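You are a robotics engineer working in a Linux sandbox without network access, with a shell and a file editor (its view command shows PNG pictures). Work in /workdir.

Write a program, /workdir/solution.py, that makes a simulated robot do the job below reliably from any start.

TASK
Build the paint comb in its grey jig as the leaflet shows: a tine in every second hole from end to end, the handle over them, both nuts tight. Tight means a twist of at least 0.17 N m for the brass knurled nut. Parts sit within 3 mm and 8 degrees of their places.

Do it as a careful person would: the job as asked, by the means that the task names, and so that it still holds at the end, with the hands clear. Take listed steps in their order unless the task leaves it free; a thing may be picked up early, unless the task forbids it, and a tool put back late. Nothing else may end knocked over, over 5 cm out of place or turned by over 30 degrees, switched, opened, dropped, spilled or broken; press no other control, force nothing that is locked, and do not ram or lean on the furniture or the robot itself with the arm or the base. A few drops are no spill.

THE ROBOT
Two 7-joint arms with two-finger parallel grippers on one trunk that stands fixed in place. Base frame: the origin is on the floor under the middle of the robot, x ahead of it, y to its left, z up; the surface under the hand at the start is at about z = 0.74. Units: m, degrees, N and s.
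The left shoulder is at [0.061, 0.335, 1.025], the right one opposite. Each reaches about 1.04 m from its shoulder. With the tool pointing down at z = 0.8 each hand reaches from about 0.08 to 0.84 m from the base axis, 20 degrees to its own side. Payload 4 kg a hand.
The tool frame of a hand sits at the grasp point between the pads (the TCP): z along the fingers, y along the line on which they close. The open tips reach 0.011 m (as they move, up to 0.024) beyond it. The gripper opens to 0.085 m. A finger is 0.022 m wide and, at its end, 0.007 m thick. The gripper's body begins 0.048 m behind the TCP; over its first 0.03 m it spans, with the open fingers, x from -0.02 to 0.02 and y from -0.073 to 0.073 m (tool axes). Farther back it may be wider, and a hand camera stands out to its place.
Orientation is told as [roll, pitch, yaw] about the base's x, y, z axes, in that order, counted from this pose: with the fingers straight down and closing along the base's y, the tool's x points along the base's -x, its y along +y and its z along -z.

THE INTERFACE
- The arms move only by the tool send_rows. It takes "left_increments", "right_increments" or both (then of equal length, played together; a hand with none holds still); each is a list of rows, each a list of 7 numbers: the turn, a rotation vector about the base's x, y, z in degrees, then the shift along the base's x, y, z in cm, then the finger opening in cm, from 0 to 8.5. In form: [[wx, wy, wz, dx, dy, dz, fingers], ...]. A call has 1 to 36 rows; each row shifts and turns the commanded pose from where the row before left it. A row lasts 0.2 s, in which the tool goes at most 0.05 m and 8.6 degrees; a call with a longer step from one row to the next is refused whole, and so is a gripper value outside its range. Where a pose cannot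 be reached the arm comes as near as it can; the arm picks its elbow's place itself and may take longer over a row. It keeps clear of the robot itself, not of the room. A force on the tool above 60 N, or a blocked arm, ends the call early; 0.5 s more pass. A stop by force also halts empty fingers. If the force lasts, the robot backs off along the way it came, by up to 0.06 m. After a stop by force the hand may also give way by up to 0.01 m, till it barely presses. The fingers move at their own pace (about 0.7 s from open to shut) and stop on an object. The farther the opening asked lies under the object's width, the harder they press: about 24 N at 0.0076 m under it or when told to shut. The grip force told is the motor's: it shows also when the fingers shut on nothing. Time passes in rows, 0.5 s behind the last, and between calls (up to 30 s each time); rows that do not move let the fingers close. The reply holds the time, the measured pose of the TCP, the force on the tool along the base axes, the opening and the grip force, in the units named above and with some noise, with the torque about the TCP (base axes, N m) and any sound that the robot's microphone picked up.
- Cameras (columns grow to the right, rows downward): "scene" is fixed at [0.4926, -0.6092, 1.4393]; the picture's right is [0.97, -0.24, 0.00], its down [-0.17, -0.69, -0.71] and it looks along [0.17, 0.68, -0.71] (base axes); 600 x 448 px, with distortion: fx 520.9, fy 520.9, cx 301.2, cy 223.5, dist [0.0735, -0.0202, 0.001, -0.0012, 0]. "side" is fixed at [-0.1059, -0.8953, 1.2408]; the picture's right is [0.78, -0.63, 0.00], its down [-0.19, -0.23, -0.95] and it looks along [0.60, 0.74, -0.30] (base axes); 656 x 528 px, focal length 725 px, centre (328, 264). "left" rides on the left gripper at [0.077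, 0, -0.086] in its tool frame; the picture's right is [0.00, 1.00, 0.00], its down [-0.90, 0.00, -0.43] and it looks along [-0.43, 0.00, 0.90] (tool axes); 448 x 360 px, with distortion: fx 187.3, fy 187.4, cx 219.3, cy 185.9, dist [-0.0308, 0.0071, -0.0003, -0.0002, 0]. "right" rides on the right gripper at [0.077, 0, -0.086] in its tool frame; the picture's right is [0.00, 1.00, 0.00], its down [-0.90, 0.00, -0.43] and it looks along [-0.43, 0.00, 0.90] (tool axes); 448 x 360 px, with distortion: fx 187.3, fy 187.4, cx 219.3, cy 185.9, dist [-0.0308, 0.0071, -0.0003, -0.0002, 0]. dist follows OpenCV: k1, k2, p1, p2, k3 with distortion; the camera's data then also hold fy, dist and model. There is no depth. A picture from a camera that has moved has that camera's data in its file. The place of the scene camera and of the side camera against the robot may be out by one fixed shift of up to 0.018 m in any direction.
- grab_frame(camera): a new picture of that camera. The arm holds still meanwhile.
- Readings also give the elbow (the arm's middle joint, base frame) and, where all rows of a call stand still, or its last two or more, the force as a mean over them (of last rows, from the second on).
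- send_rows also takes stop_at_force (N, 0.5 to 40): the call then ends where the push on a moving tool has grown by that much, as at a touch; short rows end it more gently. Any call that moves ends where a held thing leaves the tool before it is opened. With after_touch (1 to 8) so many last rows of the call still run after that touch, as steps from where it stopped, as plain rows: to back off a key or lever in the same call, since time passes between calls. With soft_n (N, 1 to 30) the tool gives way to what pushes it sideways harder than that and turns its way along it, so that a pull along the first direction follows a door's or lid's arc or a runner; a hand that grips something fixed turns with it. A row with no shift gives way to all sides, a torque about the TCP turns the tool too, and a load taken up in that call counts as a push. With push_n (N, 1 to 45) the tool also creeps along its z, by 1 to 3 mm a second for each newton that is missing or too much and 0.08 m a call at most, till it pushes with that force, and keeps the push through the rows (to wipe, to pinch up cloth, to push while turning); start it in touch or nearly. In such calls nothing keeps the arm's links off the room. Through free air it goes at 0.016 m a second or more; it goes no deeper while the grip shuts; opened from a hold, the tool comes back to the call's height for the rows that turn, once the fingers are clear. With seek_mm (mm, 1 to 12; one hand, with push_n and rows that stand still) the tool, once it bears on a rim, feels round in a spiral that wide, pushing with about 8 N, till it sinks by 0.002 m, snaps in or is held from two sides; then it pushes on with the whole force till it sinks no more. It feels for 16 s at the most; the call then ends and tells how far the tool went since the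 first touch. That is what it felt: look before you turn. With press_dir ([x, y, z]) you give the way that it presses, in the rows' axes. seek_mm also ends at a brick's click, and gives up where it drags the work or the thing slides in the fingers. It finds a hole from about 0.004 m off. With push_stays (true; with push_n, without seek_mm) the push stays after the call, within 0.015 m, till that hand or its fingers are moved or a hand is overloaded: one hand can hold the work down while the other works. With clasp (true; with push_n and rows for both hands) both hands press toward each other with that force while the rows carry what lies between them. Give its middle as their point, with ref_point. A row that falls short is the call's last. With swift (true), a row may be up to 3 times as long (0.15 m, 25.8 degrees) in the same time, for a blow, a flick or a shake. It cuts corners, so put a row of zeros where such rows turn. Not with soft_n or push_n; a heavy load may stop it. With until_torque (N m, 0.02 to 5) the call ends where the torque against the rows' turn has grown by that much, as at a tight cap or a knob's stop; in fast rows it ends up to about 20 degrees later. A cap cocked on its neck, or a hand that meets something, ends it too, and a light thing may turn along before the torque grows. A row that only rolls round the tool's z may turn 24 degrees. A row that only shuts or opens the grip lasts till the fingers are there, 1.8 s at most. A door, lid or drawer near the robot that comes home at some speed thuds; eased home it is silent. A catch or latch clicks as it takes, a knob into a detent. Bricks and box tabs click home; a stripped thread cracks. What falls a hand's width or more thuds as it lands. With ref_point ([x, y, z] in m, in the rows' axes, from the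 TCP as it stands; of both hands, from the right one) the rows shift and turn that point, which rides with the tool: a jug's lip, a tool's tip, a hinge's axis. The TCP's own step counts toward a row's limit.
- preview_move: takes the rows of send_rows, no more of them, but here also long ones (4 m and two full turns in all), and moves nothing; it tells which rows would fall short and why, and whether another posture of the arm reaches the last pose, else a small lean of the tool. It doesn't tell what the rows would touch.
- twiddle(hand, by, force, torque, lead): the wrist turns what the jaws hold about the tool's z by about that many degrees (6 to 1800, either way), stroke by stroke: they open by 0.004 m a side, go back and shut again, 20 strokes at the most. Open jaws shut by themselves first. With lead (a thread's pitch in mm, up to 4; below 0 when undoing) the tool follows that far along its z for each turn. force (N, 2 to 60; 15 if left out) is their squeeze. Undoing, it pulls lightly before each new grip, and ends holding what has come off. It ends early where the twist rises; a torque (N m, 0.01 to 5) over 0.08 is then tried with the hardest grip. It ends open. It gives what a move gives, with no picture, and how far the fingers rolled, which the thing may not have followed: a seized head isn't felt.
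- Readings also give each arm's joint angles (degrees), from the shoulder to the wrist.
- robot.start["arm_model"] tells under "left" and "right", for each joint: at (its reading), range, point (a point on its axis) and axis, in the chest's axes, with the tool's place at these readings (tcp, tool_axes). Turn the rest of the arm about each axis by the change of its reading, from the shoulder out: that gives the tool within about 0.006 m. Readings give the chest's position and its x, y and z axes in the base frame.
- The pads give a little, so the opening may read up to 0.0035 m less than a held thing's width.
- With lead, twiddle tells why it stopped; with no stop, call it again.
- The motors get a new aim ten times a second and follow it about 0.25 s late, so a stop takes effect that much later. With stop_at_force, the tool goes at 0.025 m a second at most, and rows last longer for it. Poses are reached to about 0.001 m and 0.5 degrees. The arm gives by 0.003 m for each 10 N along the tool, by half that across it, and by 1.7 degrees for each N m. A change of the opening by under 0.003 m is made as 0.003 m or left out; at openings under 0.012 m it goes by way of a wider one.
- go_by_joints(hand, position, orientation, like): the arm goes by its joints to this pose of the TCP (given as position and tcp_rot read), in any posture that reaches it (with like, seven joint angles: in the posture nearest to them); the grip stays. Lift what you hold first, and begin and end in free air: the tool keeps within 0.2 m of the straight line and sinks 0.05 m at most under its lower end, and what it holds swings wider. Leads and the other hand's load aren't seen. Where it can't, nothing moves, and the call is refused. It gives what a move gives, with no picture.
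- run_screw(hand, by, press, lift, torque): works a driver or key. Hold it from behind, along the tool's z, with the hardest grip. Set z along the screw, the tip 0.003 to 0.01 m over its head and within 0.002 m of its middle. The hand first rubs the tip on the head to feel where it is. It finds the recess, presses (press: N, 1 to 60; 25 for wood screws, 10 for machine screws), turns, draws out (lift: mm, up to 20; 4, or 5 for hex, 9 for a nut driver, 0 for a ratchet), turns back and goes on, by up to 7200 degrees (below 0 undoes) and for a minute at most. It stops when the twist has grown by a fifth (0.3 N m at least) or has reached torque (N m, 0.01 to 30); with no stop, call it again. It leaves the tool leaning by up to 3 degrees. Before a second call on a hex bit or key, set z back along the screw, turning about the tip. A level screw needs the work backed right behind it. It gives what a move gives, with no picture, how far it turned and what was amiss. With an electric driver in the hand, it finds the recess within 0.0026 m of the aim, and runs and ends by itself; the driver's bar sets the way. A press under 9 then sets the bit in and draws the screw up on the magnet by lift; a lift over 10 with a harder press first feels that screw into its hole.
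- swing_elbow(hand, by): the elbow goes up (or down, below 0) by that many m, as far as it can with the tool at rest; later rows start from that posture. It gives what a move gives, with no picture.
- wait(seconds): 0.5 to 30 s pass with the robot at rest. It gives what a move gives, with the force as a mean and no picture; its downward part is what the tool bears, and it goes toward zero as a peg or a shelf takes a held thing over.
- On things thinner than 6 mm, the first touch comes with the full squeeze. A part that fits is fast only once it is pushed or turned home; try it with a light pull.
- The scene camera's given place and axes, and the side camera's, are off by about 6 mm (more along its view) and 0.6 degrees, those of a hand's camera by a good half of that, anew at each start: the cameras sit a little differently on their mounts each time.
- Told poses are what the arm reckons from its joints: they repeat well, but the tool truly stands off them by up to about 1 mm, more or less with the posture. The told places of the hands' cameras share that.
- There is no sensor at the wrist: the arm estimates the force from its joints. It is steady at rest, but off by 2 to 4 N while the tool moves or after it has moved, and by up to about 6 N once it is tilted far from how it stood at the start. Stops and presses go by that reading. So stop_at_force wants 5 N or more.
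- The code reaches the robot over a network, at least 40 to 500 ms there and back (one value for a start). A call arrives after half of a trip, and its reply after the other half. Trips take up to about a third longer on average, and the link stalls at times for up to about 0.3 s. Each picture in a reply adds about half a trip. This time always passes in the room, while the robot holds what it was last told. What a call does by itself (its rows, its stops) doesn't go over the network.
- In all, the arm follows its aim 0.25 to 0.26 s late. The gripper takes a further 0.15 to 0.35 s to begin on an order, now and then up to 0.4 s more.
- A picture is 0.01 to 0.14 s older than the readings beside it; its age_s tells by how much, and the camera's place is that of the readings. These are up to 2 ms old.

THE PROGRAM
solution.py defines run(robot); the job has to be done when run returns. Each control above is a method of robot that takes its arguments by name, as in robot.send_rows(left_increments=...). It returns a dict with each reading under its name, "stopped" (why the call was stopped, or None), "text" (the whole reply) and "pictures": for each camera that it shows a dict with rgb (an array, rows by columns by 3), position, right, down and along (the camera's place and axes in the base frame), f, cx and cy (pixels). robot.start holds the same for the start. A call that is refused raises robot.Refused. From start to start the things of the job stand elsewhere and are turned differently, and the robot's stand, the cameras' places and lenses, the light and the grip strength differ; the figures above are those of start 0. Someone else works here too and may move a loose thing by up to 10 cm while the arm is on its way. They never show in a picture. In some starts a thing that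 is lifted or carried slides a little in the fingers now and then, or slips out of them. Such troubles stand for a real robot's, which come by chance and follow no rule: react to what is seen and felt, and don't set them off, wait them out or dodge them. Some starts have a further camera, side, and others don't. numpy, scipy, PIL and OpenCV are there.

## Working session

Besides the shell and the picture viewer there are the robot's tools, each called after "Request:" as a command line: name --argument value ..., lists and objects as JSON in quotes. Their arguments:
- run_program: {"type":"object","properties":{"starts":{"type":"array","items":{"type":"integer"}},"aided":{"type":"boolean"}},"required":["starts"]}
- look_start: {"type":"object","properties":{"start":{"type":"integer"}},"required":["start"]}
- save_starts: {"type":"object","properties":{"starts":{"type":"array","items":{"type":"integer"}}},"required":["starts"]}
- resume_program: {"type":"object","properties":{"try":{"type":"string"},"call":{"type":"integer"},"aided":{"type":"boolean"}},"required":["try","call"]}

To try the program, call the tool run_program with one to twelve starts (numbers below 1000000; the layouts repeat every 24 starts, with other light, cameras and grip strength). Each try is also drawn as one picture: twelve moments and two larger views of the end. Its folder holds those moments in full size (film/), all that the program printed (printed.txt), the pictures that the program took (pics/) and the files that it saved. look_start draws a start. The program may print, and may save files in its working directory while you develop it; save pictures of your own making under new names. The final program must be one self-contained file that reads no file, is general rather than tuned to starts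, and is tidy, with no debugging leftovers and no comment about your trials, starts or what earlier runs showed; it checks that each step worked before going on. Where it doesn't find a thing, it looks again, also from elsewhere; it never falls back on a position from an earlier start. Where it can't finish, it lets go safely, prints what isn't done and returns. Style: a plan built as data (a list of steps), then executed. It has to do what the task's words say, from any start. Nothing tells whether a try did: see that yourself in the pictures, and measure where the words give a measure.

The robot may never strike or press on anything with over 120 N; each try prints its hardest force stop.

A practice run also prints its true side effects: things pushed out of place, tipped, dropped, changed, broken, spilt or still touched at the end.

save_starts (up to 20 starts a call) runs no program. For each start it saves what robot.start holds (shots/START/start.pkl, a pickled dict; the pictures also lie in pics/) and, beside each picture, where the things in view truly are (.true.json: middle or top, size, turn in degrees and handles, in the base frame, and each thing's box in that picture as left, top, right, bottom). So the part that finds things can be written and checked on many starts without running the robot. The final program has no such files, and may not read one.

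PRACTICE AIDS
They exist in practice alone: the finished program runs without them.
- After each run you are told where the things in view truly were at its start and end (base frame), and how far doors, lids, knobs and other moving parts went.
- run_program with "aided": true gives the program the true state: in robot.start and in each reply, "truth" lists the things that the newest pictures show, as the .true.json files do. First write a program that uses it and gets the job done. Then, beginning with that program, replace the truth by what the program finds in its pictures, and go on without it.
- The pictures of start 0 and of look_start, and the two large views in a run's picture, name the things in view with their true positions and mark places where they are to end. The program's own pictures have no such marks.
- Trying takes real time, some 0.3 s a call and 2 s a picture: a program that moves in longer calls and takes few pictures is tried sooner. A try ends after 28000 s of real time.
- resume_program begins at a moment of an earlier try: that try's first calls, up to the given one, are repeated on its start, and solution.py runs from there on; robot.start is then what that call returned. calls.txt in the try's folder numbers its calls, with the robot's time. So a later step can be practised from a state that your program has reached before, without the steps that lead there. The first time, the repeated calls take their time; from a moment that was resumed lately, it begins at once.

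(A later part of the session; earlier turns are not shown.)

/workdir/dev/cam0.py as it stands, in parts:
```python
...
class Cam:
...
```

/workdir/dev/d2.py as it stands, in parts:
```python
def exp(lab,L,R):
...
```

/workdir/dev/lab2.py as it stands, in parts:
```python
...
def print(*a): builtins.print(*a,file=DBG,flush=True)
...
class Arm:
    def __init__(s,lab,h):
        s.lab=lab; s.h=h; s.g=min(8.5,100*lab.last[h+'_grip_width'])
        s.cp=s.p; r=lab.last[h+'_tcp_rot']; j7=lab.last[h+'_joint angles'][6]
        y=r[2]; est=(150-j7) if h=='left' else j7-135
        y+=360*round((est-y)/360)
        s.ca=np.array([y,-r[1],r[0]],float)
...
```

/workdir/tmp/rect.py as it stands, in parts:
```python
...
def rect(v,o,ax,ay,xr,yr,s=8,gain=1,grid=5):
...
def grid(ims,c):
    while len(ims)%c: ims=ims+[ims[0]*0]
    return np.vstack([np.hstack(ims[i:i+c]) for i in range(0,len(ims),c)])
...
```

View /workdir/tmp/a.png

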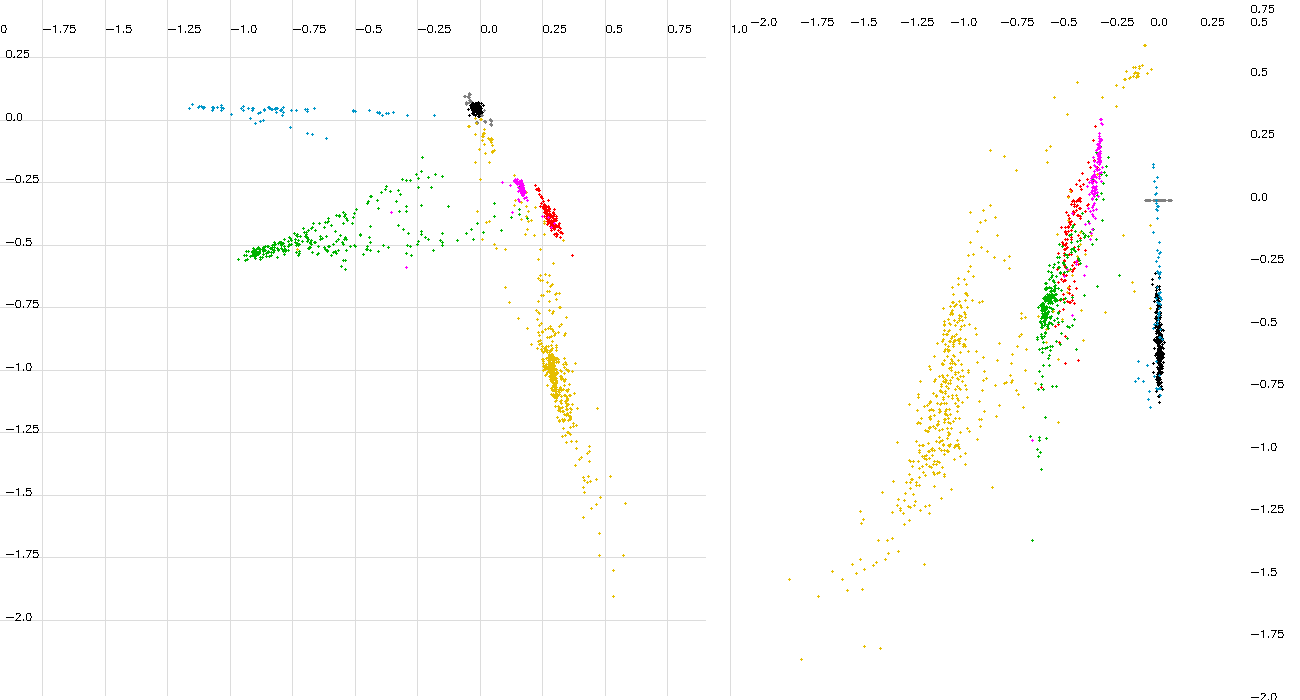

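```bash
cd /workdir; cat > tmp/j1.py <<'E'
import sys,glob; sys.path[:0]=['/workdir/dev','/workdir/tmp']
from rect import *
ims=[]
for f in sorted(glob.glob('/workdir/runs/013_*/log.pkl'))[:12]:
    log=pickle.load(open(f,'rb'))
    E=[e for e in log if e['tag']=='jig']
    if not E: continue
    v0=E[0]; t=[t for t in v0['reply']['truth'] if 'jig' in t['name']][0]; r=np.radians(t['yaw']); u=np.array([np.cos(r),np.sin(r),0]); w=np.array([-u[1],u[0],0])
    c=np.array([*t['centre'][:2],.75])
    V=[Cam(e['reply']['pictures']['left']) for e in E]; v=min(V,key=lambda v:abs((v.p-c)@w))
    s=np.sign((v.p-c)@u)
    ims.append(rect(v,c,w*s,u*s,(-66,66),(50,150),3,1.5,1000))
cv2.imwrite('/workdir/tmp/a.png',grid(ims,4))
E
python tmp/j1.py
```

```text
(no output)
```

View /workdir/tmp/a.png

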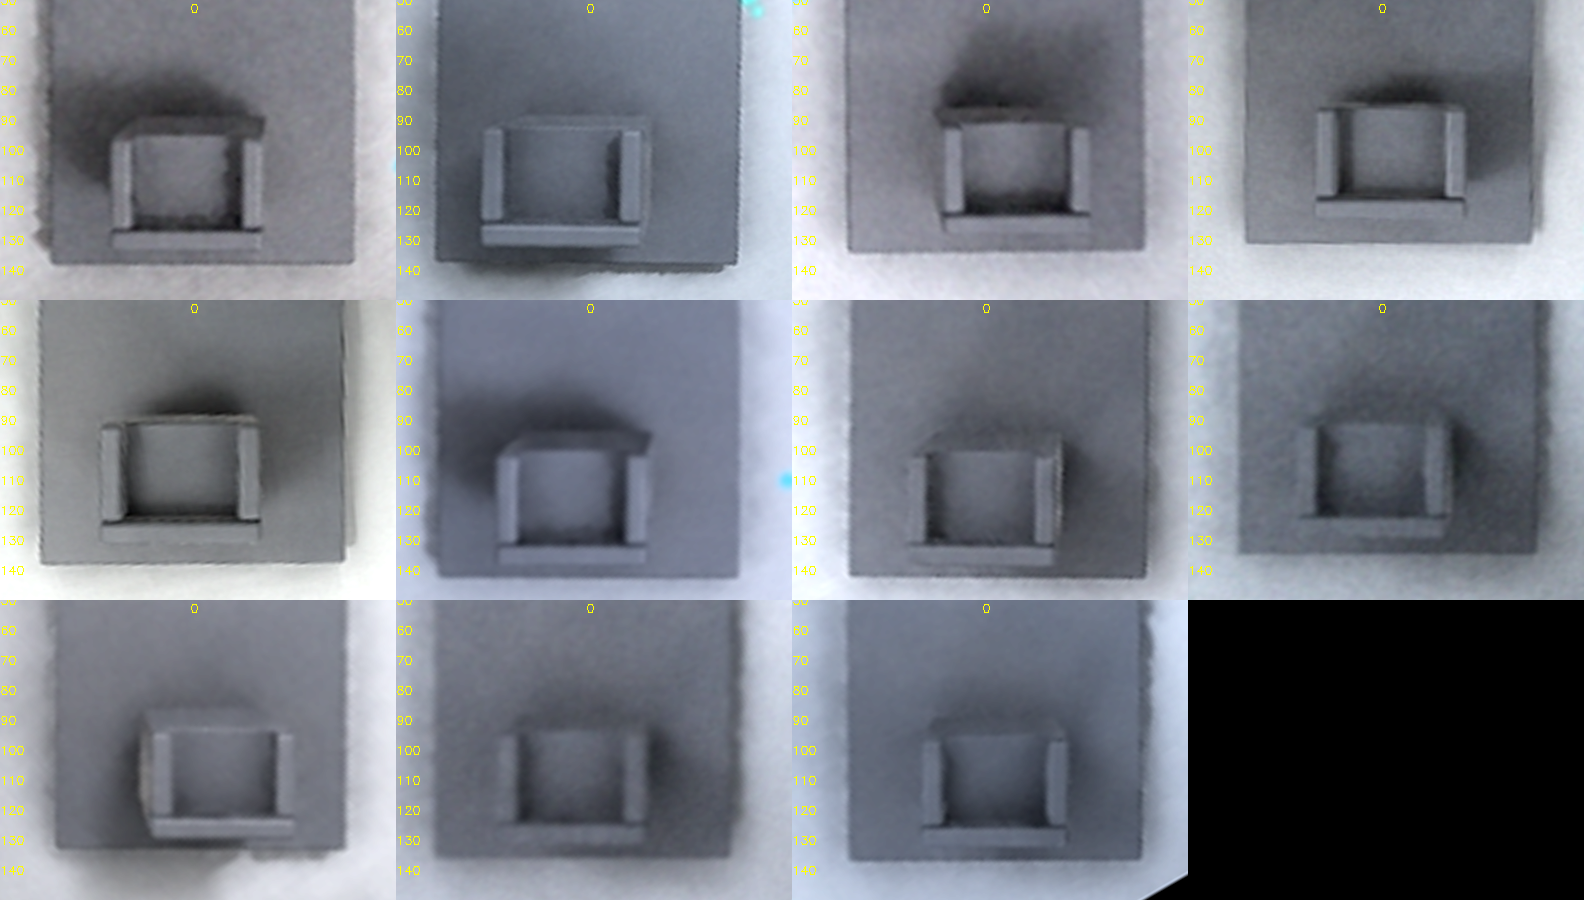

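```bash
cd /workdir; python tmp/cal1.py; python - <<'E'
import pickle
for e in pickle.load(open('/workdir/runs/005_start1/log.pkl','rb')):
    if e['tag']=='bar': print(e['last']['left_position'],e['last']['left_tcp_rot'])
E
cat > tmp/m1.py <<'E'
import sys,glob; sys.path[:0]=['/workdir/dev','/workdir/tmp']
from cam0 import *
np.set_printoptions(precision=4,suppress=True,linewidth=170)
for s in range(0,24,3):
    st=pickle.load(open(f'/workdir/shots/{s}/start.pkl','rb'))
    for h in('left','right'):
        v=Cam(st['pictures'][h]); R=Rot.from_euler('xyz',st[h+'_tcp_rot'],degrees=True).as_matrix()@np.diag([-1,1,-1])
        print(s,h,(v.p-st[h+'_position'])@R,(v.A@R)[2],(v.A@R)[0],v.f,v.c,v.rgb.shape)
E
python tmp/m1.py
```

```text
[0.661 0.423 0.765] -12.775609773448236 17.46956026738899 [-0.153  1.301  5.493] [-0.302  0.236 -0.208] 0.13937107394534318
[0.661 0.423 0.765] -12.787995887994 17.459370786709986 [-0.361  1.377  5.36 ] [-0.286  0.303 -0.19 ] 0.14601370253866136
[0.661 0.423 0.765] -12.78799591124029 17.459370808797747 [-0.361  1.377  5.36 ] [-0.286  0.303 -0.19 ] 0.14601370255981846
[0.013 0.013 0.141 0.631 0.027 0.074 0.132 0.14  0.593 0.439 0.605]
9 [0.142 0.042] [0.088 0.058] [ 0.008 -0.117 -0.079] -0.02 0.073 dia 4.29
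9 [0.153 0.116] [0.059 0.06 ] [ 0.051 -0.132 -0.101] -0.03 0.055 dia 4.4
9 [ 0.036 -0.102] [0.08  0.056] [ 0.027  0.099 -0.022] -0.04 0.062 dia 4.48
9 [-0.173 -0.11 ] [0.066 0.057] [-0.14  -0.067  0.126] 0.01 0.062 dia 4.57
9 [0.149 0.202] [0.04  0.077] [ 0.157  0.122 -0.048] 0.01 0.052 dia 4.6
9 [ 0.139 -0.107] [0.057 0.029] [-0.119  0.047  0.122] -0.02 0.042 dia 4.55
9 [0.068 0.004] [0.094 0.081] [-0.05   0.08   0.222] -0.04 0.06 dia 4.43
8 [-0.232 -0.254] [0.086 0.054] [ 0.23  -0.163  0.349] -0.05 0.035 dia 4.44
9 [0.065 0.074] [0.044 0.103] [0.164 0.076 0.424] 0.07 0.047 dia 4.49
8 [-0.044  0.115] [0.056 0.048] [-0.04  -0.106  0.025] -0.04 0.046 dia 4.44
9 [0.003 0.036] [0.124 0.069] [ 0.022  0.057 -0.117] 0.08 0.075 dia 4.45
9 [-0.268 -0.031] [0.093 0.072] [ 0.065  0.217 -0.128] 0.06 0.069 dia 4.19
9 [-0.058  0.023] [0.053 0.05 ] [-0.062  0.031 -0.006] 0.06 0.043 dia 4.41
[0.6812, 0.4256, 0.8299] [0.0, 0.2, 10.0]
[0.6745, 0.438, 0.8303] [0.0, 0.1, 49.9]
[0.6614, 0.4427, 0.8298] [0.1, 0.0, 90.3]
[0.6468, 0.4352, 0.8294] [0.1, -0.3, 135.0]
[0.641, 0.4221, 0.83] [-0.1, 0.1, 180.0]
[0.6469, 0.4077, 0.8298] [0.1, 0.1, -135.1]
[0.6609, 0.4016, 0.8298] [-0.1, -0.1, -90.1]
[0.6615, 0.4221, 0.8304] [0.0, 20.0, -89.9]
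[0.6615, 0.4229, 0.8801] [-0.2, 20.1, 180.0]
[0.6609, 0.4207, 0.829] [0.0, 20.0, 89.9]
[0.6615, 0.4427, 0.8198] [0.1, -25.1, 90.0]
[0.68, 0.4249, 0.8308] [0.0, -25.0, 10.0]
[0.6749, 0.4355, 0.8998] [0.2, -0.2, 45.0]
0 left [ 0.0769 -0.0006 -0.0863] [-0.4293 -0.0004  0.9032] [0.0001 1.     0.0004] [187.3 187.4] [219.3 185.9] (360, 448, 3)
0 right [ 0.0765 -0.0003 -0.0853] [-0.4297 -0.0004  0.903 ] [0.0004 1.     0.0007] [187.3 187.4] [219.3 185.9] (360, 448, 3)
3 left [ 0.0762 -0.0004 -0.0858] [-0.4304 -0.0004  0.9026] [0.0005 1.     0.0007] [187.3 187.4] [219.3 185.9] (360, 448, 3)
3 right [ 0.0769 -0.0001 -0.0859] [-0.4312 -0.0008  0.9022] [0.0011 1.     0.0014] [187.3 187.4] [219.3 185.9] (360, 448, 3)
6 left [ 0.0763  0.0004 -0.0861] [-0.4301  0.0022  0.9028] [-0.0002  1.     -0.0025] [187.3 187.4] [219.3 185.9] (360, 448, 3)
6 right [ 0.077   0.0002 -0.0858] [-0.4311  0.0012  0.9023] [-0.0011  1.     -0.0019] [187.3 187.4] [219.3 185.9] (360, 448, 3)
9 left [ 0.0772  0.0006 -0.086 ] [-0.4311 -0.002   0.9023] [-0.0008  1.      0.0018] [187.3 187.4] [219.3 185.9] (360, 448, 3)
9 right [ 0.0764  0.0003 -0.086 ] [-0.4323 -0.0016  0.9017] [-0.0004  1.      0.0016] [187.3 187.4] [219.3 185.9] (360, 448, 3)
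12 left [ 0.0771 -0.0001 -0.0861] [-0.4314  0.0024  0.9022] [ 0.0024  1.     -0.0015] [187.3 187.4] [219.3 185.9] (360, 448, 3)
12 right [ 0.0769 -0.0001 -0.086 ] [-0.4318  0.0028  0.902 ] [ 0.0019  1.     -0.0021] [187.3 187.4] [219.3 185.9] (360, 448, 3)
15 left [ 0.077  -0.0001 -0.086 ] [-0.431   0.0003  0.9023] [-0.0006  1.     -0.0006] [187.3 187.4] [219.3 185.9] (360, 448, 3)
15 right [ 0.0771  0.     -0.086 ] [-0.4308 -0.      0.9025] [-0.0011  1.     -0.0005] [187.3 187.4] [219.3 185.9] (360, 448, 3)
18 left [ 0.0773  0.0006 -0.0861] [-0.4316  0.0005  0.9021] [-0.      1.     -0.0006] [187.3 187.4] [219.3 185.9] (360, 448, 3)
18 right [ 0.0769  0.0004 -0.0859] [-0.4323 -0.0003  0.9017] [-0.0009  1.     -0.0001] [187.3 187.4] [219.3 185.9] (360, 448, 3)
21 left [ 0.0764  0.0003 -0.0862] [-0.4306  0.0026  0.9026] [ 0.0005  1.     -0.0026] [187.3 187.4] [219.3 185.9] (360, 448, 3)
21 right [ 0.0768 -0.0001 -0.086 ] [-0.4299  0.0018  0.9029] [ 0.     1.    -0.002] [187.3 187.4] [219.3 185.9] (360, 448, 3)
```

```bash
cd /workdir; cat > tmp/m2.py <<'E'
import sys,glob; sys.path[:0]=['/workdir/dev','/workdir/tmp']
from cam0 import *
np.set_printoptions(precision=2,suppress=True,linewidth=170)
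for f in sorted(glob.glob('/workdir/runs/01[23]_*/log.pkl')):
    D=[]
    for e in pickle.load(open(f,'rb')):
        h=e['cam']
        if h not in('left','right') or e['tag']=='survey': continue
        v=Cam(e['reply']['pictures'][h]); st=e['last']; R=Rot.from_euler('xyz',st[h+'_tcp_rot'],degrees=True).as_matrix()@np.diag([-1,1,-1])
        B=v.A@R; D.append([*((v.p-st[h+'_position'])@R*1e3),*np.degrees([np.arctan2(-B[2,0],B[2,2]),B[0,2],B[0,0]])])
    if D: D=np.array(D); print(f[14:26],D.mean(0),D.std(0))
E
python tmp/m2.py; grep -h " l " runs/013_start24/debug.txt | cut -c1-120
```

```text
012_start16/ [ 76.5   -0.34 -85.94  25.45  -0.01   0.  ] [0.61 0.36 0.46 0.07 0.11 0.07]
012_start21/ [ 76.85  -0.02 -85.81  25.54   0.04  -0.06] [0.57 0.41 0.45 0.12 0.08 0.07]
012_start4/l [ 76.92   0.65 -86.01  25.44  -0.03  -0.01] [0.47 0.48 0.43 0.06 0.09 0.07]
013_start24/ [ 76.74   0.   -86.05  25.48   0.01   0.07] [0.39 0.27 0.19 0.05 0.06 0.02]
013_start27/ [ 76.73  -0.08 -85.88  25.49   0.01   0.06] [0.4  0.25 0.26 0.04 0.06 0.02]
013_start29/ [ 76.75   0.06 -85.97  25.47  -0.01  -0.03] [0.32 0.24 0.15 0.05 0.04 0.03]
013_start30/ [ 76.36   0.03 -85.28  25.48  -0.    -0.03] [0.48 0.32 0.86 0.04 0.03 0.04]
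013_start32/ [ 76.76  -0.1  -86.08  25.49  -0.01  -0.01] [0.22 0.24 0.17 0.03 0.03 0.03]
013_start33/ [ 76.82  -0.08 -86.02  25.5   -0.02  -0.04] [0.2  0.27 0.22 0.05 0.06 0.04]
013_start38/ [ 77.81  -0.   -85.51  25.48   0.     0.03] [1.04 0.27 0.4  0.02 0.02 0.03]
013_start41/ [ 76.76  -0.01 -86.03  25.49  -0.01  -0.05] [0.36 0.27 0.18 0.07 0.06 0.03]
013_start46/ [ 76.76  -0.08 -86.14  25.51  -0.01  -0.05] [0.44 0.36 0.16 0.06 0.04 0.03]
013_start47/ [ 76.94  -0.07 -86.07  25.51  -0.01  -0.06] [0.37 0.35 0.23 0.05 0.04 0.04]
013_start52/ [ 77.38   0.08 -85.78  25.5    0.02  -0.08] [0.67 0.24 0.22 0.04 0.04 0.03]
 l 2.5 [0.5998, 0.3602, 1.0497] [0.2, 0.1, 19.8] e [-0.2  0.2 -0.3] [-0.2 -0.1  0.2] F [-0.2, -1.5, -1.2] T [0.2, 0.17, 
 l 8.2 [0.6782, 0.3746, 0.8696] [-0.1, 0.1, 24.1] e [ 0.2 -0.4 -0.4] [ 0.1 -0.1 -0.1] F [0.2, -0.47, -1.2] T [0.08, -0.0
 l 13.7 [0.5779, 0.2285, 0.8701] [0.1, 0.3, -173.1] e [-0.1  0.5  0.1] [-0.1 -0.3  0.1] F [0.37, -0.69, -0.79] T [-0.05,
 l 19.0 [0.6277, 0.0501, 0.9005] [0.1, 0.1, 30.0] e [-0.3  0.1  0.5] [ 0.  -0.1  0.1] F [-0.51, -0.51, 0.28] T [0.11, 0.
 l 22.7 [0.6178, 0.0668, 0.9707] [0.1, -0.1, 120.0] e [-0.2 -0.2  0.7] [0.  0.1 0.1] F [-0.27, -1.08, -0.47] T [0.32, 0.
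 l 26.4 [0.6278, 0.0496, 0.9001] [-0.1, -0.2, -150.0] e [-0.2 -0.4  0.1] [ 0.   0.2 -0.1] F [0.07, -0.02, -0.67] T [-0.1
 l 30.1 [0.6376, 0.0335, 0.97] [0.1, 0.1, -60.1] e [-0.4  0.5  0. ] [-0.1 -0.1  0.1] F [0.1, -0.22, -0.22] T [-0.05, 0.2
 l 34.2 [0.4988, 0.4201, 1.0003] [0.2, 0.0, 179.7] e [-1.2  0.1  0.3] [-0.3 -0.   0.2] F [0.3, -1.5, -0.3] T [0.24, 0.22
```

```bash
cd /workdir; cat > tmp/m2.py <<'E'
import sys,glob; sys.path[:0]=['/workdir/dev','/workdir/tmp']
from cam0 import *
np.set_printoptions(precision=2,suppress=True,linewidth=170)
for s in (30,38,24):
    for e in pickle.load(open(f'/workdir/runs/013_start{s}/log.pkl','rb')):
        h=e['cam']
        if h not in('left','right'): continue
        v=Cam(e['reply']['pictures'][h]); st=e['last']; R=Rot.from_euler('xyz',st[h+'_tcp_rot'],degrees=True).as_matrix()@np.diag([-1,1,-1])
        a=np.radians(25.5); M=np.array([[0,1,0],[-np.cos(a),0,-np.sin(a)],[-np.sin(a),0,np.cos(a)]]); Rc=v.A.T@M
        pc=v.p-Rc@[.077,0,-.086]
        print(s,h[0],e['tag'],st[h+'_tcp_rot'][2],'read',np.array(st[h+'_position'])*1e3,'cam-read',(pc-st[h+'_position'])*1e3,'tool',(pc-st[h+'_position'])@R*1e3,Rot.from_matrix(Rc@R.T).as_rotvec(degrees=True))
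E
python tmp/m2.py
```

```text
30 l survey 19.7 read [ 599.8  360.3 1049.7] cam-read [ 1.06 -0.24 -1.85] tool [-0.91 -0.57  1.85] [ 0.01  0.02 -0.03]
30 r survey -0.1 read [ 579.2 -150.5 1049.8] cam-read [ 0.43 -0.12  0.12] tool [-0.43 -0.12 -0.12] [-0.    0.01  0.01]
30 l handle 176.7 read [694.7 396.1 869. ] cam-read [-1.11 -0.4  -1.36] tool [-1.09  0.47  1.36] [-0.04  0.   -0.05]
30 l bar 146.7 read [611.6 290.9 869.7] cam-read [-0.76  0.13 -2.11] tool [-0.71  0.31  2.11] [-0.05 -0.07  0.04]
30 l jig 29.9 read [628.8  75.5 898.1] cam-read [ 1.19  0.04 -1.41] tool [-1.05 -0.55  1.41] [-0.05  0.01 -0.04]
30 l jig 120.0 read [618.8  92.1 969.5] cam-read [-0.31  0.53 -1.53] tool [-0.61  0.    1.53] [ 0.02 -0.03 -0.07]
30 l jig -150.4 read [628.6  75.7 898.5] cam-read [-0.87 -1.01 -1.4 ] tool [-1.25  0.45  1.4 ] [ 0.   -0.06 -0.06]
30 l jig -60.2 read [639.   59.4 969.4] cam-read [ 0.41 -1.52 -1.63] tool [-1.52 -0.4   1.63] [-0.02 -0.06 -0.07]
30 r rack 0.0 read [ 626.9 -175.5  889.6] cam-read [ 0.25 -0.52  0.44] tool [-0.25 -0.52 -0.44] [-0.01 -0.   -0.07]
30 r rack -90.1 read [ 627.7 -175.6  951. ] cam-read [-0.28 -0.34  0.21] tool [-0.34 -0.28 -0.21] [ 0.04  0.03 -0.  ]
30 r rack -180.0 read [ 627.5 -175.7  889.6] cam-read [-0.08  0.13 -0.06] tool [-0.08 -0.13  0.06] [ 0.   -0.05  0.02]
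30 r rack 90.1 read [ 628.3 -176.   950.7] cam-read [-0.26  0.18 -0.05] tool [-0.18  0.26  0.05] [-0.02  0.03 -0.01]
30 r nut 90.0 read [ 578.4 -109.   850.7] cam-read [-0.07  0.05 -0.16] tool [-0.05  0.07  0.16] [ 0.03 -0.03 -0.03]
30 r nut 90.0 read [ 677.8 -245.8  850.6] cam-read [-0.23  0.13  0.02] tool [-0.13  0.23 -0.02] [-0.08 -0.   -0.02]
38 l survey 20.0 read [ 599.4  360.2 1049.7] cam-read [-0.98 -0.7  -0.74] tool [ 1.16 -0.32  0.74] [ 0.   -0.02  0.01]
38 r survey 0.0 read [ 580.2 -149.6 1050.1] cam-read [ 0.26 -0.02 -0.16] tool [-0.26 -0.02  0.16] [-0.01 -0.01 -0.  ]
38 l handle -143.0 read [616.7 576.3 869.7] cam-read [ 1.83  0.91 -0.98] tool [2.01 0.38 0.97] [ 0.05 -0.01  0.05]
38 l bar -177.7 read [678.7 424.2 869.7] cam-read [ 2.22 -0.21 -0.89] tool [2.22 0.3  0.88] [ 0.02 -0.04  0.03]
38 l jig 30.1 read [676.6 150.8 900.4] cam-read [-1.06 -1.12 -1.03] tool [ 1.48 -0.43  1.03] [-0.02  0.02  0.08]
38 l jig 120.0 read [667.  166.8 970.8] cam-read [ 1.12 -1.78 -0.77] tool [ 2.1  -0.08  0.77] [-0.02 -0.02  0.05]
38 l jig -149.9 read [676.9 150.7 899.6] cam-read [ 1.94  0.55 -0.92] tool [1.96 0.5  0.91] [-0.01 -0.08  0.04]
38 l jig -59.9 read [686.9 133.7 970.7] cam-read [-0.78  1.22 -0.91] tool [ 1.45 -0.06  0.91] [0.02 0.04 0.02]
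38 r rack 0.0 read [ 672.  -145.5  889.7] cam-read [ 0.43  0.17 -0.28] tool [-0.43  0.17  0.28] [-0.01  0.01 -0.01]
38 r rack -89.9 read [ 672.5 -145.1  950.2] cam-read [-0.24 -0.33 -0.08] tool [-0.33 -0.24  0.08] [ 0.01 -0.04  0.05]
38 r rack 180.0 read [ 672.5 -145.6  889.5] cam-read [-0.17  0.12 -0.05] tool [-0.17 -0.12  0.05] [-0.03  0.01 -0.01]
38 r rack 90.1 read [ 672.6 -145.1  950.5] cam-read [ 0.07  0.11 -0.29] tool [-0.11 -0.07  0.29] [ 0.01 -0.02  0.02]
38 r nut 90.1 read [615.9 -25.1 850.2] cam-read [ 0.02 -0.1  -0.2 ] tool [ 0.1  -0.02  0.2 ] [ 0.   -0.01  0.01]
38 r nut 90.1 read [ 714.3 -219.3  850. ] cam-read [-0.06  0.14  0.14] tool [-0.14  0.06 -0.14] [-0.07 -0.01 -0.  ]
24 l survey 19.8 read [ 599.8  360.2 1049.7] cam-read [ 1.09 -0.1   0.34] tool [-0.99 -0.46 -0.35] [ 0.02 -0.13  0.04]
24 r survey 0.0 read [ 580.  -149.4 1050. ] cam-read [ 0.26 -0.08  0.14] tool [-0.26 -0.08 -0.14] [ 0.   -0.01  0.09]
24 l handle 24.1 read [678.2 374.6 869.6] cam-read [0.68 0.54 0.12] tool [-0.84  0.21 -0.12] [-0.04 -0.06  0.04]
24 l bar -173.1 read [577.9 228.5 870.1] cam-read [ 0.47  0.16 -0.02] tool [ 0.48 -0.11  0.02] [-0.01 -0.09  0.06]
24 l jig 30.0 read [627.7  50.1 900.5] cam-read [0.81 0.43 0.33] tool [-0.92 -0.03 -0.33] [ 0.   -0.05  0.06]
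24 l jig 120.0 read [617.8  66.8 970.7] cam-read [ 0.31  0.43 -0.08] tool [-0.21 -0.49  0.08] [ 0.02 -0.06  0.07]
24 l jig -150.0 read [627.8  49.6 900.1] cam-read [0.59 0.21 0.13] tool [ 0.62  0.12 -0.14] [ 0.   -0.11  0.06]
24 l jig -60.1 read [637.6  33.5 970. ] cam-read [0.89 0.33 0.32] tool [-0.15  0.93 -0.32] [ 0.01 -0.1   0.09]
24 r rack 0.0 read [ 627.  -210.8  889.7] cam-read [0.4  0.04 0.28] tool [-0.4   0.04 -0.28] [-0.   -0.03  0.11]
24 r rack -89.9 read [ 626.5 -210.8  951.2] cam-read [ 0.27 -0.42 -0.19] tool [-0.42  0.27  0.19] [ 0.02 -0.09  0.08]
24 r rack 180.0 read [ 627.1 -211.5  889.9] cam-read [ 0.2  -0.15 -0.3 ] tool [0.2  0.15 0.3 ] [ 0.03 -0.1   0.07]
24 r rack 90.1 read [ 626.9 -211.6  950.7] cam-read [ 0.24  0.47 -0.4 ] tool [-0.47 -0.24  0.4 ] [-0.05 -0.11  0.07]
24 r nut 90.2 read [ 569.6 -277.1  850.7] cam-read [ 0.06  0.26 -0.03] tool [-0.26 -0.06  0.03] [-0.02 -0.09  0.08]
24 r nut 90.2 read [ 680.8 -244.1  850.7] cam-read [-0.13  0.33  0.04] tool [-0.33  0.13 -0.04] [-0.05 -0.03  0.04]
```

```bash
mkdir -p /workdir/src; cd /workdir; cat > src/a_geo.py <<'E'
"""Builds the paint comb in its jig: the bar, five tines, the handle and two nuts.

Poses are 4 x 4 matrices in the base frame, lengths are in metres and angles in degrees.
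The frame of a hand sits at the TCP, with z towards the wrist, y along the line on which
the fingers close and x away from the camera. The frame of a thing sits under its middle,
with x along its length; that of a tine sits under its head.
"""
from dataclasses import dataclass, field

import cv2
import numpy as np
from scipy import fft
from scipy.spatial.transform import Rotation


# ------------------------------------------------------------------ geometry

def frame(position=(0, 0, 0), yaw=0.0, lean=0.0, roll=0.0):
    """A pose; with a positive lean a hand's fingers point forwards, along its x."""
    pose = np.eye(4)
    pose[:3, :3] = Rotation.from_euler("xyz", [roll, -lean, yaw], degrees=True).as_matrix()
    pose[:3, 3] = position
    return pose


def shift(x=0.0, y=0.0, z=0.0):
    return frame((x, y, z))


def angles(pose):
    """Yaw, lean and roll of a pose."""
    roll, pitch, yaw = Rotation.from_matrix(pose[:3, :3]).as_euler("xyz", degrees=True)
    return np.array([yaw, -pitch, roll])


def nudge(step):
    """The small motion given by a shift and a rotation vector in radians."""
    pose = np.eye(4)
    pose[:3, :3] = cv2.Rodrigues(np.array(step[3:], float))[0]
    pose[:3, 3] = step[:3]
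    return pose


def inverse(pose):
    return np.linalg.inv(pose)


def apply(pose, points):
    return np.asarray(points, float) @ pose[:3, :3].T + pose[:3, 3]


def apart(one, other):
    """The level distance between two poses."""
    return float(np.linalg.norm(one[:2, 3] - other[:2, 3]))


def tilt(pose):
    return float(np.degrees(np.arccos(np.clip(pose[2, 2], -1, 1))))


def wrap(angle, period=360.0):
    return (angle + period / 2) % period - period / 2


def ramp(value, low, high):
    return np.clip((value - low) / (high - low), 0, 1)


def box(xs, ys, zs):
    return np.array([(x, y, z) for x in xs for y in ys for z in zs], float)


def drum(radius, zs):
    turn = np.linspace(0, 2 * np.pi, 20, endpoint=False)
    return np.array([(radius * np.cos(a), radius * np.sin(a), z) for a in turn for z in zs])


def span(half):
    return -half, half


# ------------------------------------------------------------------ the things

@dataclass(frozen=True, eq=False)
class Model:
    name: str
    tint: str                 # the colour class of its surface
    solids: list              # convex pieces, as their corners
    plan: tuple               # length and width seen from above, and the height of that outline
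    holes: np.ndarray = field(default_factory=lambda: np.zeros((0, 3)))
    bore: float = 0.0


TABLE = 0.740
BOARD = TABLE + 0.009
RACK_TOP = BOARD + 0.050
POCKET_FLOOR = 0.052          # over the table
BAR_HEIGHT = 0.016
HOLE_PITCH = 0.0175
TINE_PLACES = [k * HOLE_PITCH for k in (-4, -2, 0, 2, 4)]
STUD_PLACES = [-0.094, 0.094]
STUD_HEIGHT = 0.031
SHAFT = 0.048
HANDLE_PLATE = 0.019
NUT_HEIGHT = 0.011

JIG = Model("jig", "dark",
            [box(span(0.135), span(0.05), (0, 0.010))]
            + [box((s * 0.0875, s * 0.117), span(0.0205), (0.010, 0.061)) for s in (-1, 1)],
            (0.27, 0.10, 0.010))
BAR = Model("bar", "beech", [box(span(0.11), span(0.014), (0, BAR_HEIGHT))], (0.22, 0.030, 0.012),
            np.array([(k * HOLE_PITCH, 0, BAR_HEIGHT) for k in range(-4, 5)]), 0.0045)
HANDLE = Model("handle", "teal",
               [box(span(0.11), span(0.014), (0.011, HANDLE_PLATE)),
                box(span(0.042), span(0.008), (HANDLE_PLATE, 0.0445))]
               + [box((s * 0.082, s * 0.11), span(0.014), (0, 0.011)) for s in (-1, 1)],
               (0.22, 0.030, 0.017))
RACK = Model("rack", "beech", [box(span(0.12), span(0.013), (0, 0.050))], (0.24, 0.036, 0.040))
TINE = Model("tine", "green", [drum(0.0065, (0, 0.011))], (0.014, 0.014, 0.0055))
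NUT = Model("nut", "brass", [drum(0.0123, (0, NUT_HEIGHT))], (0.026, 0.026, 0.0055),
            np.array([(0, 0, NUT_HEIGHT)]), 0.0063)


def fingertip(opening):
    """How far the fingertips reach beyond the TCP."""
    return np.sqrt(0.0568 ** 2 - (opening / 2 - 0.00545) ** 2) - 0.032


def finger_solids(opening):
    """The fingers and their links, as convex pieces in the frame of the hand."""
    tip, half = -fingertip(opening), opening / 2
    solids = [box(span(0.02), span(0.04), (0.048, 0.08))]
    for s in (-1, 1):
        pad = box(span(0.011), (s * half, s * (half + 0.007)), (tip, tip + 0.038))
        back = box(span(0.008), (s * (half + 0.007), s * (half + 0.016)), (tip + 0.016, tip + 0.05))
        joint = box(span(0.0195), (s * (half + 0.002), s * (half + 0.030)), (tip + 0.040, tip + 0.06))
        knuckle = box(span(0.0195), (s * 0.010, s * (0.052 + half / 2)), (0.066, 0.08))
        solids += [np.vstack([pad, back]), np.vstack([joint, knuckle])]
    return solids


E
cat > src/b_vis.py <<'E'
# ------------------------------------------------------------------ seeing

class View:
    """One picture of a hand's camera, with its colour classes and the part that the hand hides."""

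    def __init__(self, picture, hand_pose, opening, mount):
        u, _, vt = np.linalg.svd(np.array([picture["right"], picture["down"], picture["along"]], float).T)
        self.told = np.eye(4)
        self.told[:3, :3], self.told[:3, 3] = u @ vt, picture["position"]
        self.focal = np.array([picture["f"], picture.get("fy", picture["f"])])
        self.centre = np.array([picture["cx"], picture["cy"]])
        self.dist = np.array(picture.get("dist", np.zeros(5)), float)
        self.hand_pose = hand_pose
        self.remount(mount)
        self.rgb = cv2.GaussianBlur(np.asarray(picture["rgb"], np.float32), (0, 0), 0.6)
        self.grey = self.rgb.mean(2)
        self.open = np.ones(self.grey.shape, np.float32)
        for solid in finger_solids(opening):
            self.hide(apply(hand_pose, solid))
        self.tints = self._classify()

    def remount(self, mount):
        self.camera = self.told @ mount
        self.to_camera = inverse(self.camera)

    def _classify(self):
        """Colour classes from 0 to 1, judged against the grey of the table."""
        log = np.log(self.rgb + 4)
        shades = np.dstack([log[..., 0] - log[..., 1], log[..., 2] - log[..., 1], log.mean(2)])
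        red, blue, light = np.moveaxis(shades, 2, 0)
        table = (self.open > 0) & (abs(red) < 0.15) & (abs(blue - 0.05) < 0.14) & (light > 4.5) & (light < 5.45)
        if table.sum() > 500:
            red, blue, light = np.moveaxis(shades - np.median(shades[table], 0), 2, 0)
        else:
            red, blue, light = red, blue - 0.05, light - 5.0
        plain = ramp(abs(red) + abs(blue - 0.03), 0.30, 0.18)
        yellow = ramp(-blue - 1.6 * red, 0.12, 0.35) * ramp(red, -0.12, -0.02)
        return {"dark": ramp(light, -0.15, -0.55) * plain,
                "beech": ramp(red, 0.19, 0.26) * (1 - yellow),
                "teal": ramp(red, -0.08, -0.35) * ramp(blue - 0.3 * red, -0.08, 0.04),
                "green": ramp(red, 0.05, -0.30) * ramp(blue - 0.3 * red, -0.03, -0.12),
                "brass": np.maximum(yellow, ramp(light, 0.33, 0.45) * ramp(red, 0.14, 0.08))}

    def project(self, points):
        local = apply(self.to_camera, points)
        depth = np.maximum(local[..., 2], 0.005)
        x, y = np.clip(local[..., 0] / depth, -9, 9), np.clip(local[..., 1] / depth, -9, 9)
        k1, k2, p1, p2, k3 = self.dist
        r = np.minimum(x * x + y * y, 3.0)
        scale = 1 + r * (k1 + r * (k2 + r * k3))
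        return np.stack([x * scale + 2 * p1 * x * y + p2 * (r + 2 * x * x),
                         y * scale + 2 * p2 * x * y + p1 * (r + 2 * y * y)], -1) * self.focal + self.centre

    def hide(self, solid):
        """Leaves out the part of the picture that a convex solid covers."""
        hull = cv2.convexHull(np.round(self.project(solid)).astype(np.int32))
        cv2.fillConvexPoly(self.open, hull, 0.0)
        cv2.polylines(self.open, [hull], True, 0.0, 3)

    @staticmethod
    def sample(image, pixels):
        pixels = np.asarray(pixels, np.float32)
        flat = pixels.reshape(len(pixels), -1, 2)
        values = cv2.remap(np.asarray(image, np.float32), flat[..., 0], flat[..., 1], cv2.INTER_LINEAR)
        return values.reshape(pixels.shape[:-1] + image.shape[2:])

    def shows(self, pixels):
        return self.sample(self.open, pixels) > 0.99


@dataclass
class Marks:
    """Points of a model, each measured in the picture along one direction."""
    points: np.ndarray
    directions: np.ndarray
    places: np.ndarray
    spread: float             # pixels
    expected: int             # how many the picture should have shown
    share: float              # the part of the model that is in view

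    def misses(self, view, pose):
        return (view.project(apply(pose, self.points)) * self.directions).sum(1) - self.places

    def agreement(self, view, pose):
        return np.sum(abs(self.misses(view, pose)) < 1.2) / max(self.expected, 1)


def outline(view, model, pose):
    """Points on the model's silhouette and the outward directions there."""
    hulls = []
    for solid in model.solids:
        pixels = view.project(apply(pose, solid))
        order = cv2.convexHull(pixels.astype(np.float32), returnPoints=False).ravel()
        corners, pixels = solid[order], pixels[order]
        sides = np.roll(pixels, -1, 0) - pixels
        lengths = np.linalg.norm(sides, axis=1) + 1e-9
        hulls.append((corners, pixels, np.c_[sides[:, 1], -sides[:, 0]] / lengths[:, None], lengths))
    points, directions = [], []
    for corners, _, normals, lengths in hulls:
        counts = np.clip(np.round(lengths / 2.5), 1, 80).astype(int)
        side = np.repeat(np.arange(len(counts)), counts)
        along = np.concatenate([(np.arange(n) + 0.5) / n for n in counts])[:, None]
        points.append(corners[side] * (1 - along) + np.roll(corners, -1, 0)[side] * along)
        directions.append(normals[side])
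    points, directions = np.vstack(points), np.vstack(directions)
    beyond = view.project(apply(pose, points)) + 0.7 * directions
    free = np.ones(len(points), bool)
    for _, pixels, normals, _ in hulls:
        free &= (beyond @ normals.T - (pixels * normals).sum(1)).max(1) > 0
    return points[free], directions[free]


def edge_marks(view, model, pose, reach):
    """Finds the model's silhouette within reach pixels of where the pose puts it."""
    points, directions = outline(view, model, pose)
    steps = np.arange(-reach - 2.5, reach + 2.6, 0.5)
    pixels = view.project(apply(pose, points))
    lines = pixels[:, None] + steps[None, :, None] * directions[:, None]
    colour, tint, shown = view.sample(view.rgb, lines), view.sample(view.tints[model.tint], lines), view.shows(lines)
    slope = np.zeros(tint.shape)
    slope[:, 1:-1] = np.linalg.norm(colour[:, 2:] - colour[:, :-2], axis=2)
    leaving = np.zeros(tint.shape)
    leaving[:, 4:-4] = np.clip(tint[:, :-8] - tint[:, 8:], 0, 0.7) * (shown[:, :-8] & shown[:, 8:])
    merit = np.sqrt(slope) * leaving * np.exp(-0.5 * (steps / (reach + 0.5)) ** 2)
    best = merit[:, 5:-5].argmax(1) + 5
    rows = np.arange(len(points))
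    window = best[:, None] + np.arange(-3, 4)
    peak = slope[rows[:, None], window]
    weights = np.maximum(peak - 0.6 * peak.max(1, keepdims=True), 0) + 1e-9
    offsets = (weights * steps[window]).sum(1) / weights.sum(1)
    middle = len(steps) // 2
    in_view = shown[:, middle - 4] & shown[:, middle + 4]
    found = (leaving[rows, best] > 0.3) & in_view
    places = (pixels * directions).sum(1) + offsets
    return Marks(points[found], directions[found], places[found], 0.5, in_view.sum(), in_view.mean())


def hole_marks(view, model, pose, reach):
    """Finds the model's holes, as dark spots, within reach pixels of where the pose puts them."""
    points, places, expected = [], [], 0
    for hole in model.holes:
        centre = apply(pose, hole)
        pixel = view.project(centre)
        radius = view.focal[0] * model.bore / 2 / max(apply(view.to_camera, centre)[2], 0.05)
        size = int(reach + 1.7 * radius + 3)
        grid = np.dstack(np.meshgrid(np.arange(-size, size + 1), np.arange(-size, size + 1))) + np.round(pixel)
        distance = np.linalg.norm(grid - pixel, axis=2)
        if not view.shows(grid)[distance < radius + 2].all():
            continue
        expected += 1
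        grey = view.sample(view.grey, grid)
        darkest = np.where(distance <= reach, cv2.GaussianBlur(grey, (0, 0), 0.6 * radius), np.inf).argmin()
        spot = grid.reshape(-1, 2)[darkest]
        for _ in range(2):
            distance = np.linalg.norm(grid - spot, axis=2)
            core, ring = distance < 1.2 * radius + 1.2, abs(distance - 1.3 * radius - 2) < 1
            around = np.median(grey[ring])
            depth = around - grey[core].min()
            weights = ramp(around - grey, 0.25 * depth, 0.6 * depth + 1e-6) * core + 1e-9
            spot = (weights[..., None] * grid).sum((0, 1)) / weights.sum()
        if depth > 0.16 * around and np.percentile(grey[ring], 15) > around - 0.6 * depth:
            points += [hole, hole]
            places += list(spot)
    return Marks(np.reshape(points, (-1, 3)), np.tile(np.eye(2), (len(points) // 2, 1)), np.array(places),
                 0.15, 2 * expected, expected / max(len(model.holes), 1))


def solve(misses, leeway):
    """Robust least squares for a step whose parts are each expected to lie within their leeway."""
    leeway = np.asarray(leeway, float)
    free = np.flatnonzero(leeway)
    step = np.zeros(len(leeway))
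    error = misses(step)
    slopes = np.array([(misses(np.eye(len(step))[k] * 1e-5) - error) / 1e-5 * leeway[k] for k in free]).T
    scaled = np.zeros(len(free))
    for tolerance in (20, 8, 4, 2, 2, 2):
        weights = 1 / (1 + ((error + slopes @ scaled) / tolerance) ** 2)
        scaled = -np.linalg.solve(slopes.T @ (weights[:, None] * slopes) + np.eye(len(free)),
                                  slopes.T @ (weights * error))
    step[free] = scaled * leeway[free]
    return step


def leeway(x, y, z, roll=0.0, lean=0.0, yaw=0.0):
    """How far a pose may be out along and about its own axes, in millimetres and degrees."""
    return np.r_[np.array([x, y, z]) / 1000, np.radians([roll, lean, yaw])]


def fit(view, model, pose, freedom, finder=edge_marks, reaches=(6, 3, 2, 1.5)):
    """Draws a pose onto the picture. Returns the pose, how well it agrees, and the marks used."""
    for reach in reaches:
        marks = finder(view, model, pose, reach)
        if len(marks.points) < 2:
            return pose, 0.0, marks
        pose = pose @ nudge(solve(lambda step: marks.misses(view, pose @ nudge(step)) / marks.spread, freedom))
    return pose, marks.agreement(view, pose) * min(1.0, marks.share / 0.4), marks


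def candidates(view, model, level, around, radius, most):
    """Level poses, best first, where the model's plan covers a patch of its own colour."""
    length, width, height = model.plan
    cell = 0.003 if length > 0.1 else 0.0015
    count = fft.next_fast_len(int((2 * radius + length + 0.03) / cell))
    axis = (np.arange(count) - count // 2) * cell
    x, y = np.meshgrid(axis, axis)
    pixels = view.project(np.dstack([x + around[0], y + around[1], np.full(x.shape, level + height)]))
    evidence = (view.sample(view.tints[model.tint], pixels) - 0.4) * view.shows(pixels)
    spectrum = fft.rfft2(evidence.astype(np.float32))
    best, yaws = np.full(x.shape, -1.0), np.zeros(x.shape)
    for yaw in np.arange(0, 180, 4) if length > width else [0]:
        c, s = np.cos(np.radians(yaw)), np.sin(np.radians(yaw))
        outside = (np.maximum(abs(c * x + s * y) - length / 2, abs(c * y - s * x) - width / 2)
                   if length > width else np.hypot(x, y) - width / 2)
        inner, band = outside < 0, (outside > 0.003) & (outside < 0.003 + min(0.012, width / 2))
        kernel = fft.ifftshift(inner / inner.sum() - band / band.sum()).astype(np.float32)
        score = fft.irfft2(spectrum * fft.rfft2(kernel), x.shape)
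        yaws[score > best] = yaw
        best = np.maximum(best, score)
    best[np.hypot(x, y) > radius] = -1
    poses = []
    while len(poses) < most and best.max() > 0.25:
        k = np.unravel_index(best.argmax(), best.shape)
        poses.append(frame((x[k] + around[0], y[k] + around[1], level), yaws[k]))
        best[np.hypot(x - x[k], y - y[k]) < max(0.015, length / 3)] = -1
    return poses


def adjust_mount(mount, sightings):
    """Finds how a camera sits on its hand from things that it saw from several sides.

    Each sighting is a model, its pose, that pose's freedom, a finder and the views.
    Returns the mount, the things' poses and the typical miss in pixels.
    """
    poses = [pose for _, pose, *_ in sightings]
    for reach in (None, 3, 2, 1.5):
        seen = [(k, view, finder(view, model, own if reach is None else poses[k], reach or 2))
                for k, (model, _, _, finder, views) in enumerate(sightings) for view, own in views]
        seen = [entry for entry in seen if len(entry[2].points)]

        def misses(step, scaled=True):
            for view in {view for _, view, _ in seen}:
                view.remount(mount @ nudge(step[:6]))
            moved = [pose @ nudge(step[6 + 6 * k:12 + 6 * k]) for k, pose in enumerate(poses)]
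            return np.concatenate([marks.misses(view, moved[k]) / (marks.spread if scaled else 1)
                                   for k, view, marks in seen])

        for _ in range(2):
            step = solve(misses, np.concatenate([leeway(5, 5, 5, 0.5, 0.5, 0.5)] + [s[2] for s in sightings]))
            left = misses(step, scaled=False)
            mount = mount @ nudge(step[:6])
            poses = [pose @ nudge(step[6 + 6 * k:12 + 6 * k]) for k, pose in enumerate(poses)]
    return mount, poses, float(np.percentile(abs(left), 75))


E
cat > tmp/vt.py <<'E'
import sys,glob,pickle,time
exec(open('/workdir/src/a_geo.py').read()+open('/workdir/src/b_vis.py').read())
np.set_printoptions(precision=2,suppress=True,linewidth=190)
def hpose(st,h): r=st[h+'_tcp_rot']; return frame(st[h+'_position'],r[2],-r[1],r[0])
def mkview(e,mount=np.eye(4)):
    h=e['cam']; return View(e['reply']['pictures'][h],hpose(e['last'],h),e['last'][h+'_grip_width'],mount)
def load(r): return [e for e in pickle.load(open(f'/workdir/runs/{r}/log.pkl','rb')) if e['cam'] in('left','right')]
def grid(ims,c):
    while len(ims)%c: ims=ims+[ims[0]*0]
    return np.vstack([np.hstack(ims[i:i+c]) for i in range(0,len(ims),c)])
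def draw(v,items=(),s=1,mask=True):
    im=cv2.resize(v.rgb[:,:,::-1].astype(np.uint8),None,fx=s,fy=s,interpolation=cv2.INTER_CUBIC).copy()
    if mask:
        o=cv2.resize(v.open,None,fx=s,fy=s,interpolation=cv2.INTER_NEAREST); im[cv2.morphologyEx(o,cv2.MORPH_GRADIENT,np.ones((2,2)))>0]=(255,0,255)
    for m,T,*t in items:
        P,_=outline(v,m,T)
        for q in (v.project(apply(T,np.vstack([P,m.holes])))+.5)*s-.5: cv2.circle(im,tuple(np.round(q).astype(int).tolist()),0,(0,0,255),-1)
        if t: cv2.putText(im,t[0],tuple((v.project(T[:3,3])*s+6).astype(int).tolist()),0,.4,(255,0,0),1)
    return im
def truths(e,n): return [t for t in e['reply'].get('truth',[]) if t['name'].endswith(n)]
E
cat > tmp/t1.py <<'E'
exec(open('/workdir/tmp/vt.py').read())
L=load('013_start24'); M=load('007_start1'); ims=[]
for e in (L[0],L[2],L[-1],M[0],M[4],M[10]): ims.append(draw(mkview(e),s=1.3))
cv2.imwrite('/workdir/tmp/a.png',grid(ims,3))
ims=[]
for e in (load('012_start21')[8],load('012_start21')[3],load('013_start33')[0],load('013_start47')[1]):
    v=mkview(e); t=v.tints; im=np.zeros(v.rgb.shape)
    for k,c in dict(dark=(120,120,120),beech=(0,0,255),teal=(255,200,0),green=(0,255,0),brass=(0,255,255)).items(): im+=t[k][...,None]*c
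    ims+=[draw(v,mask=False),np.clip(im,0,255).astype(np.uint8)]
cv2.imwrite('/workdir/tmp/b.png',grid(ims,4))
E
python tmp/t1.py
```

```text
(no output)
```

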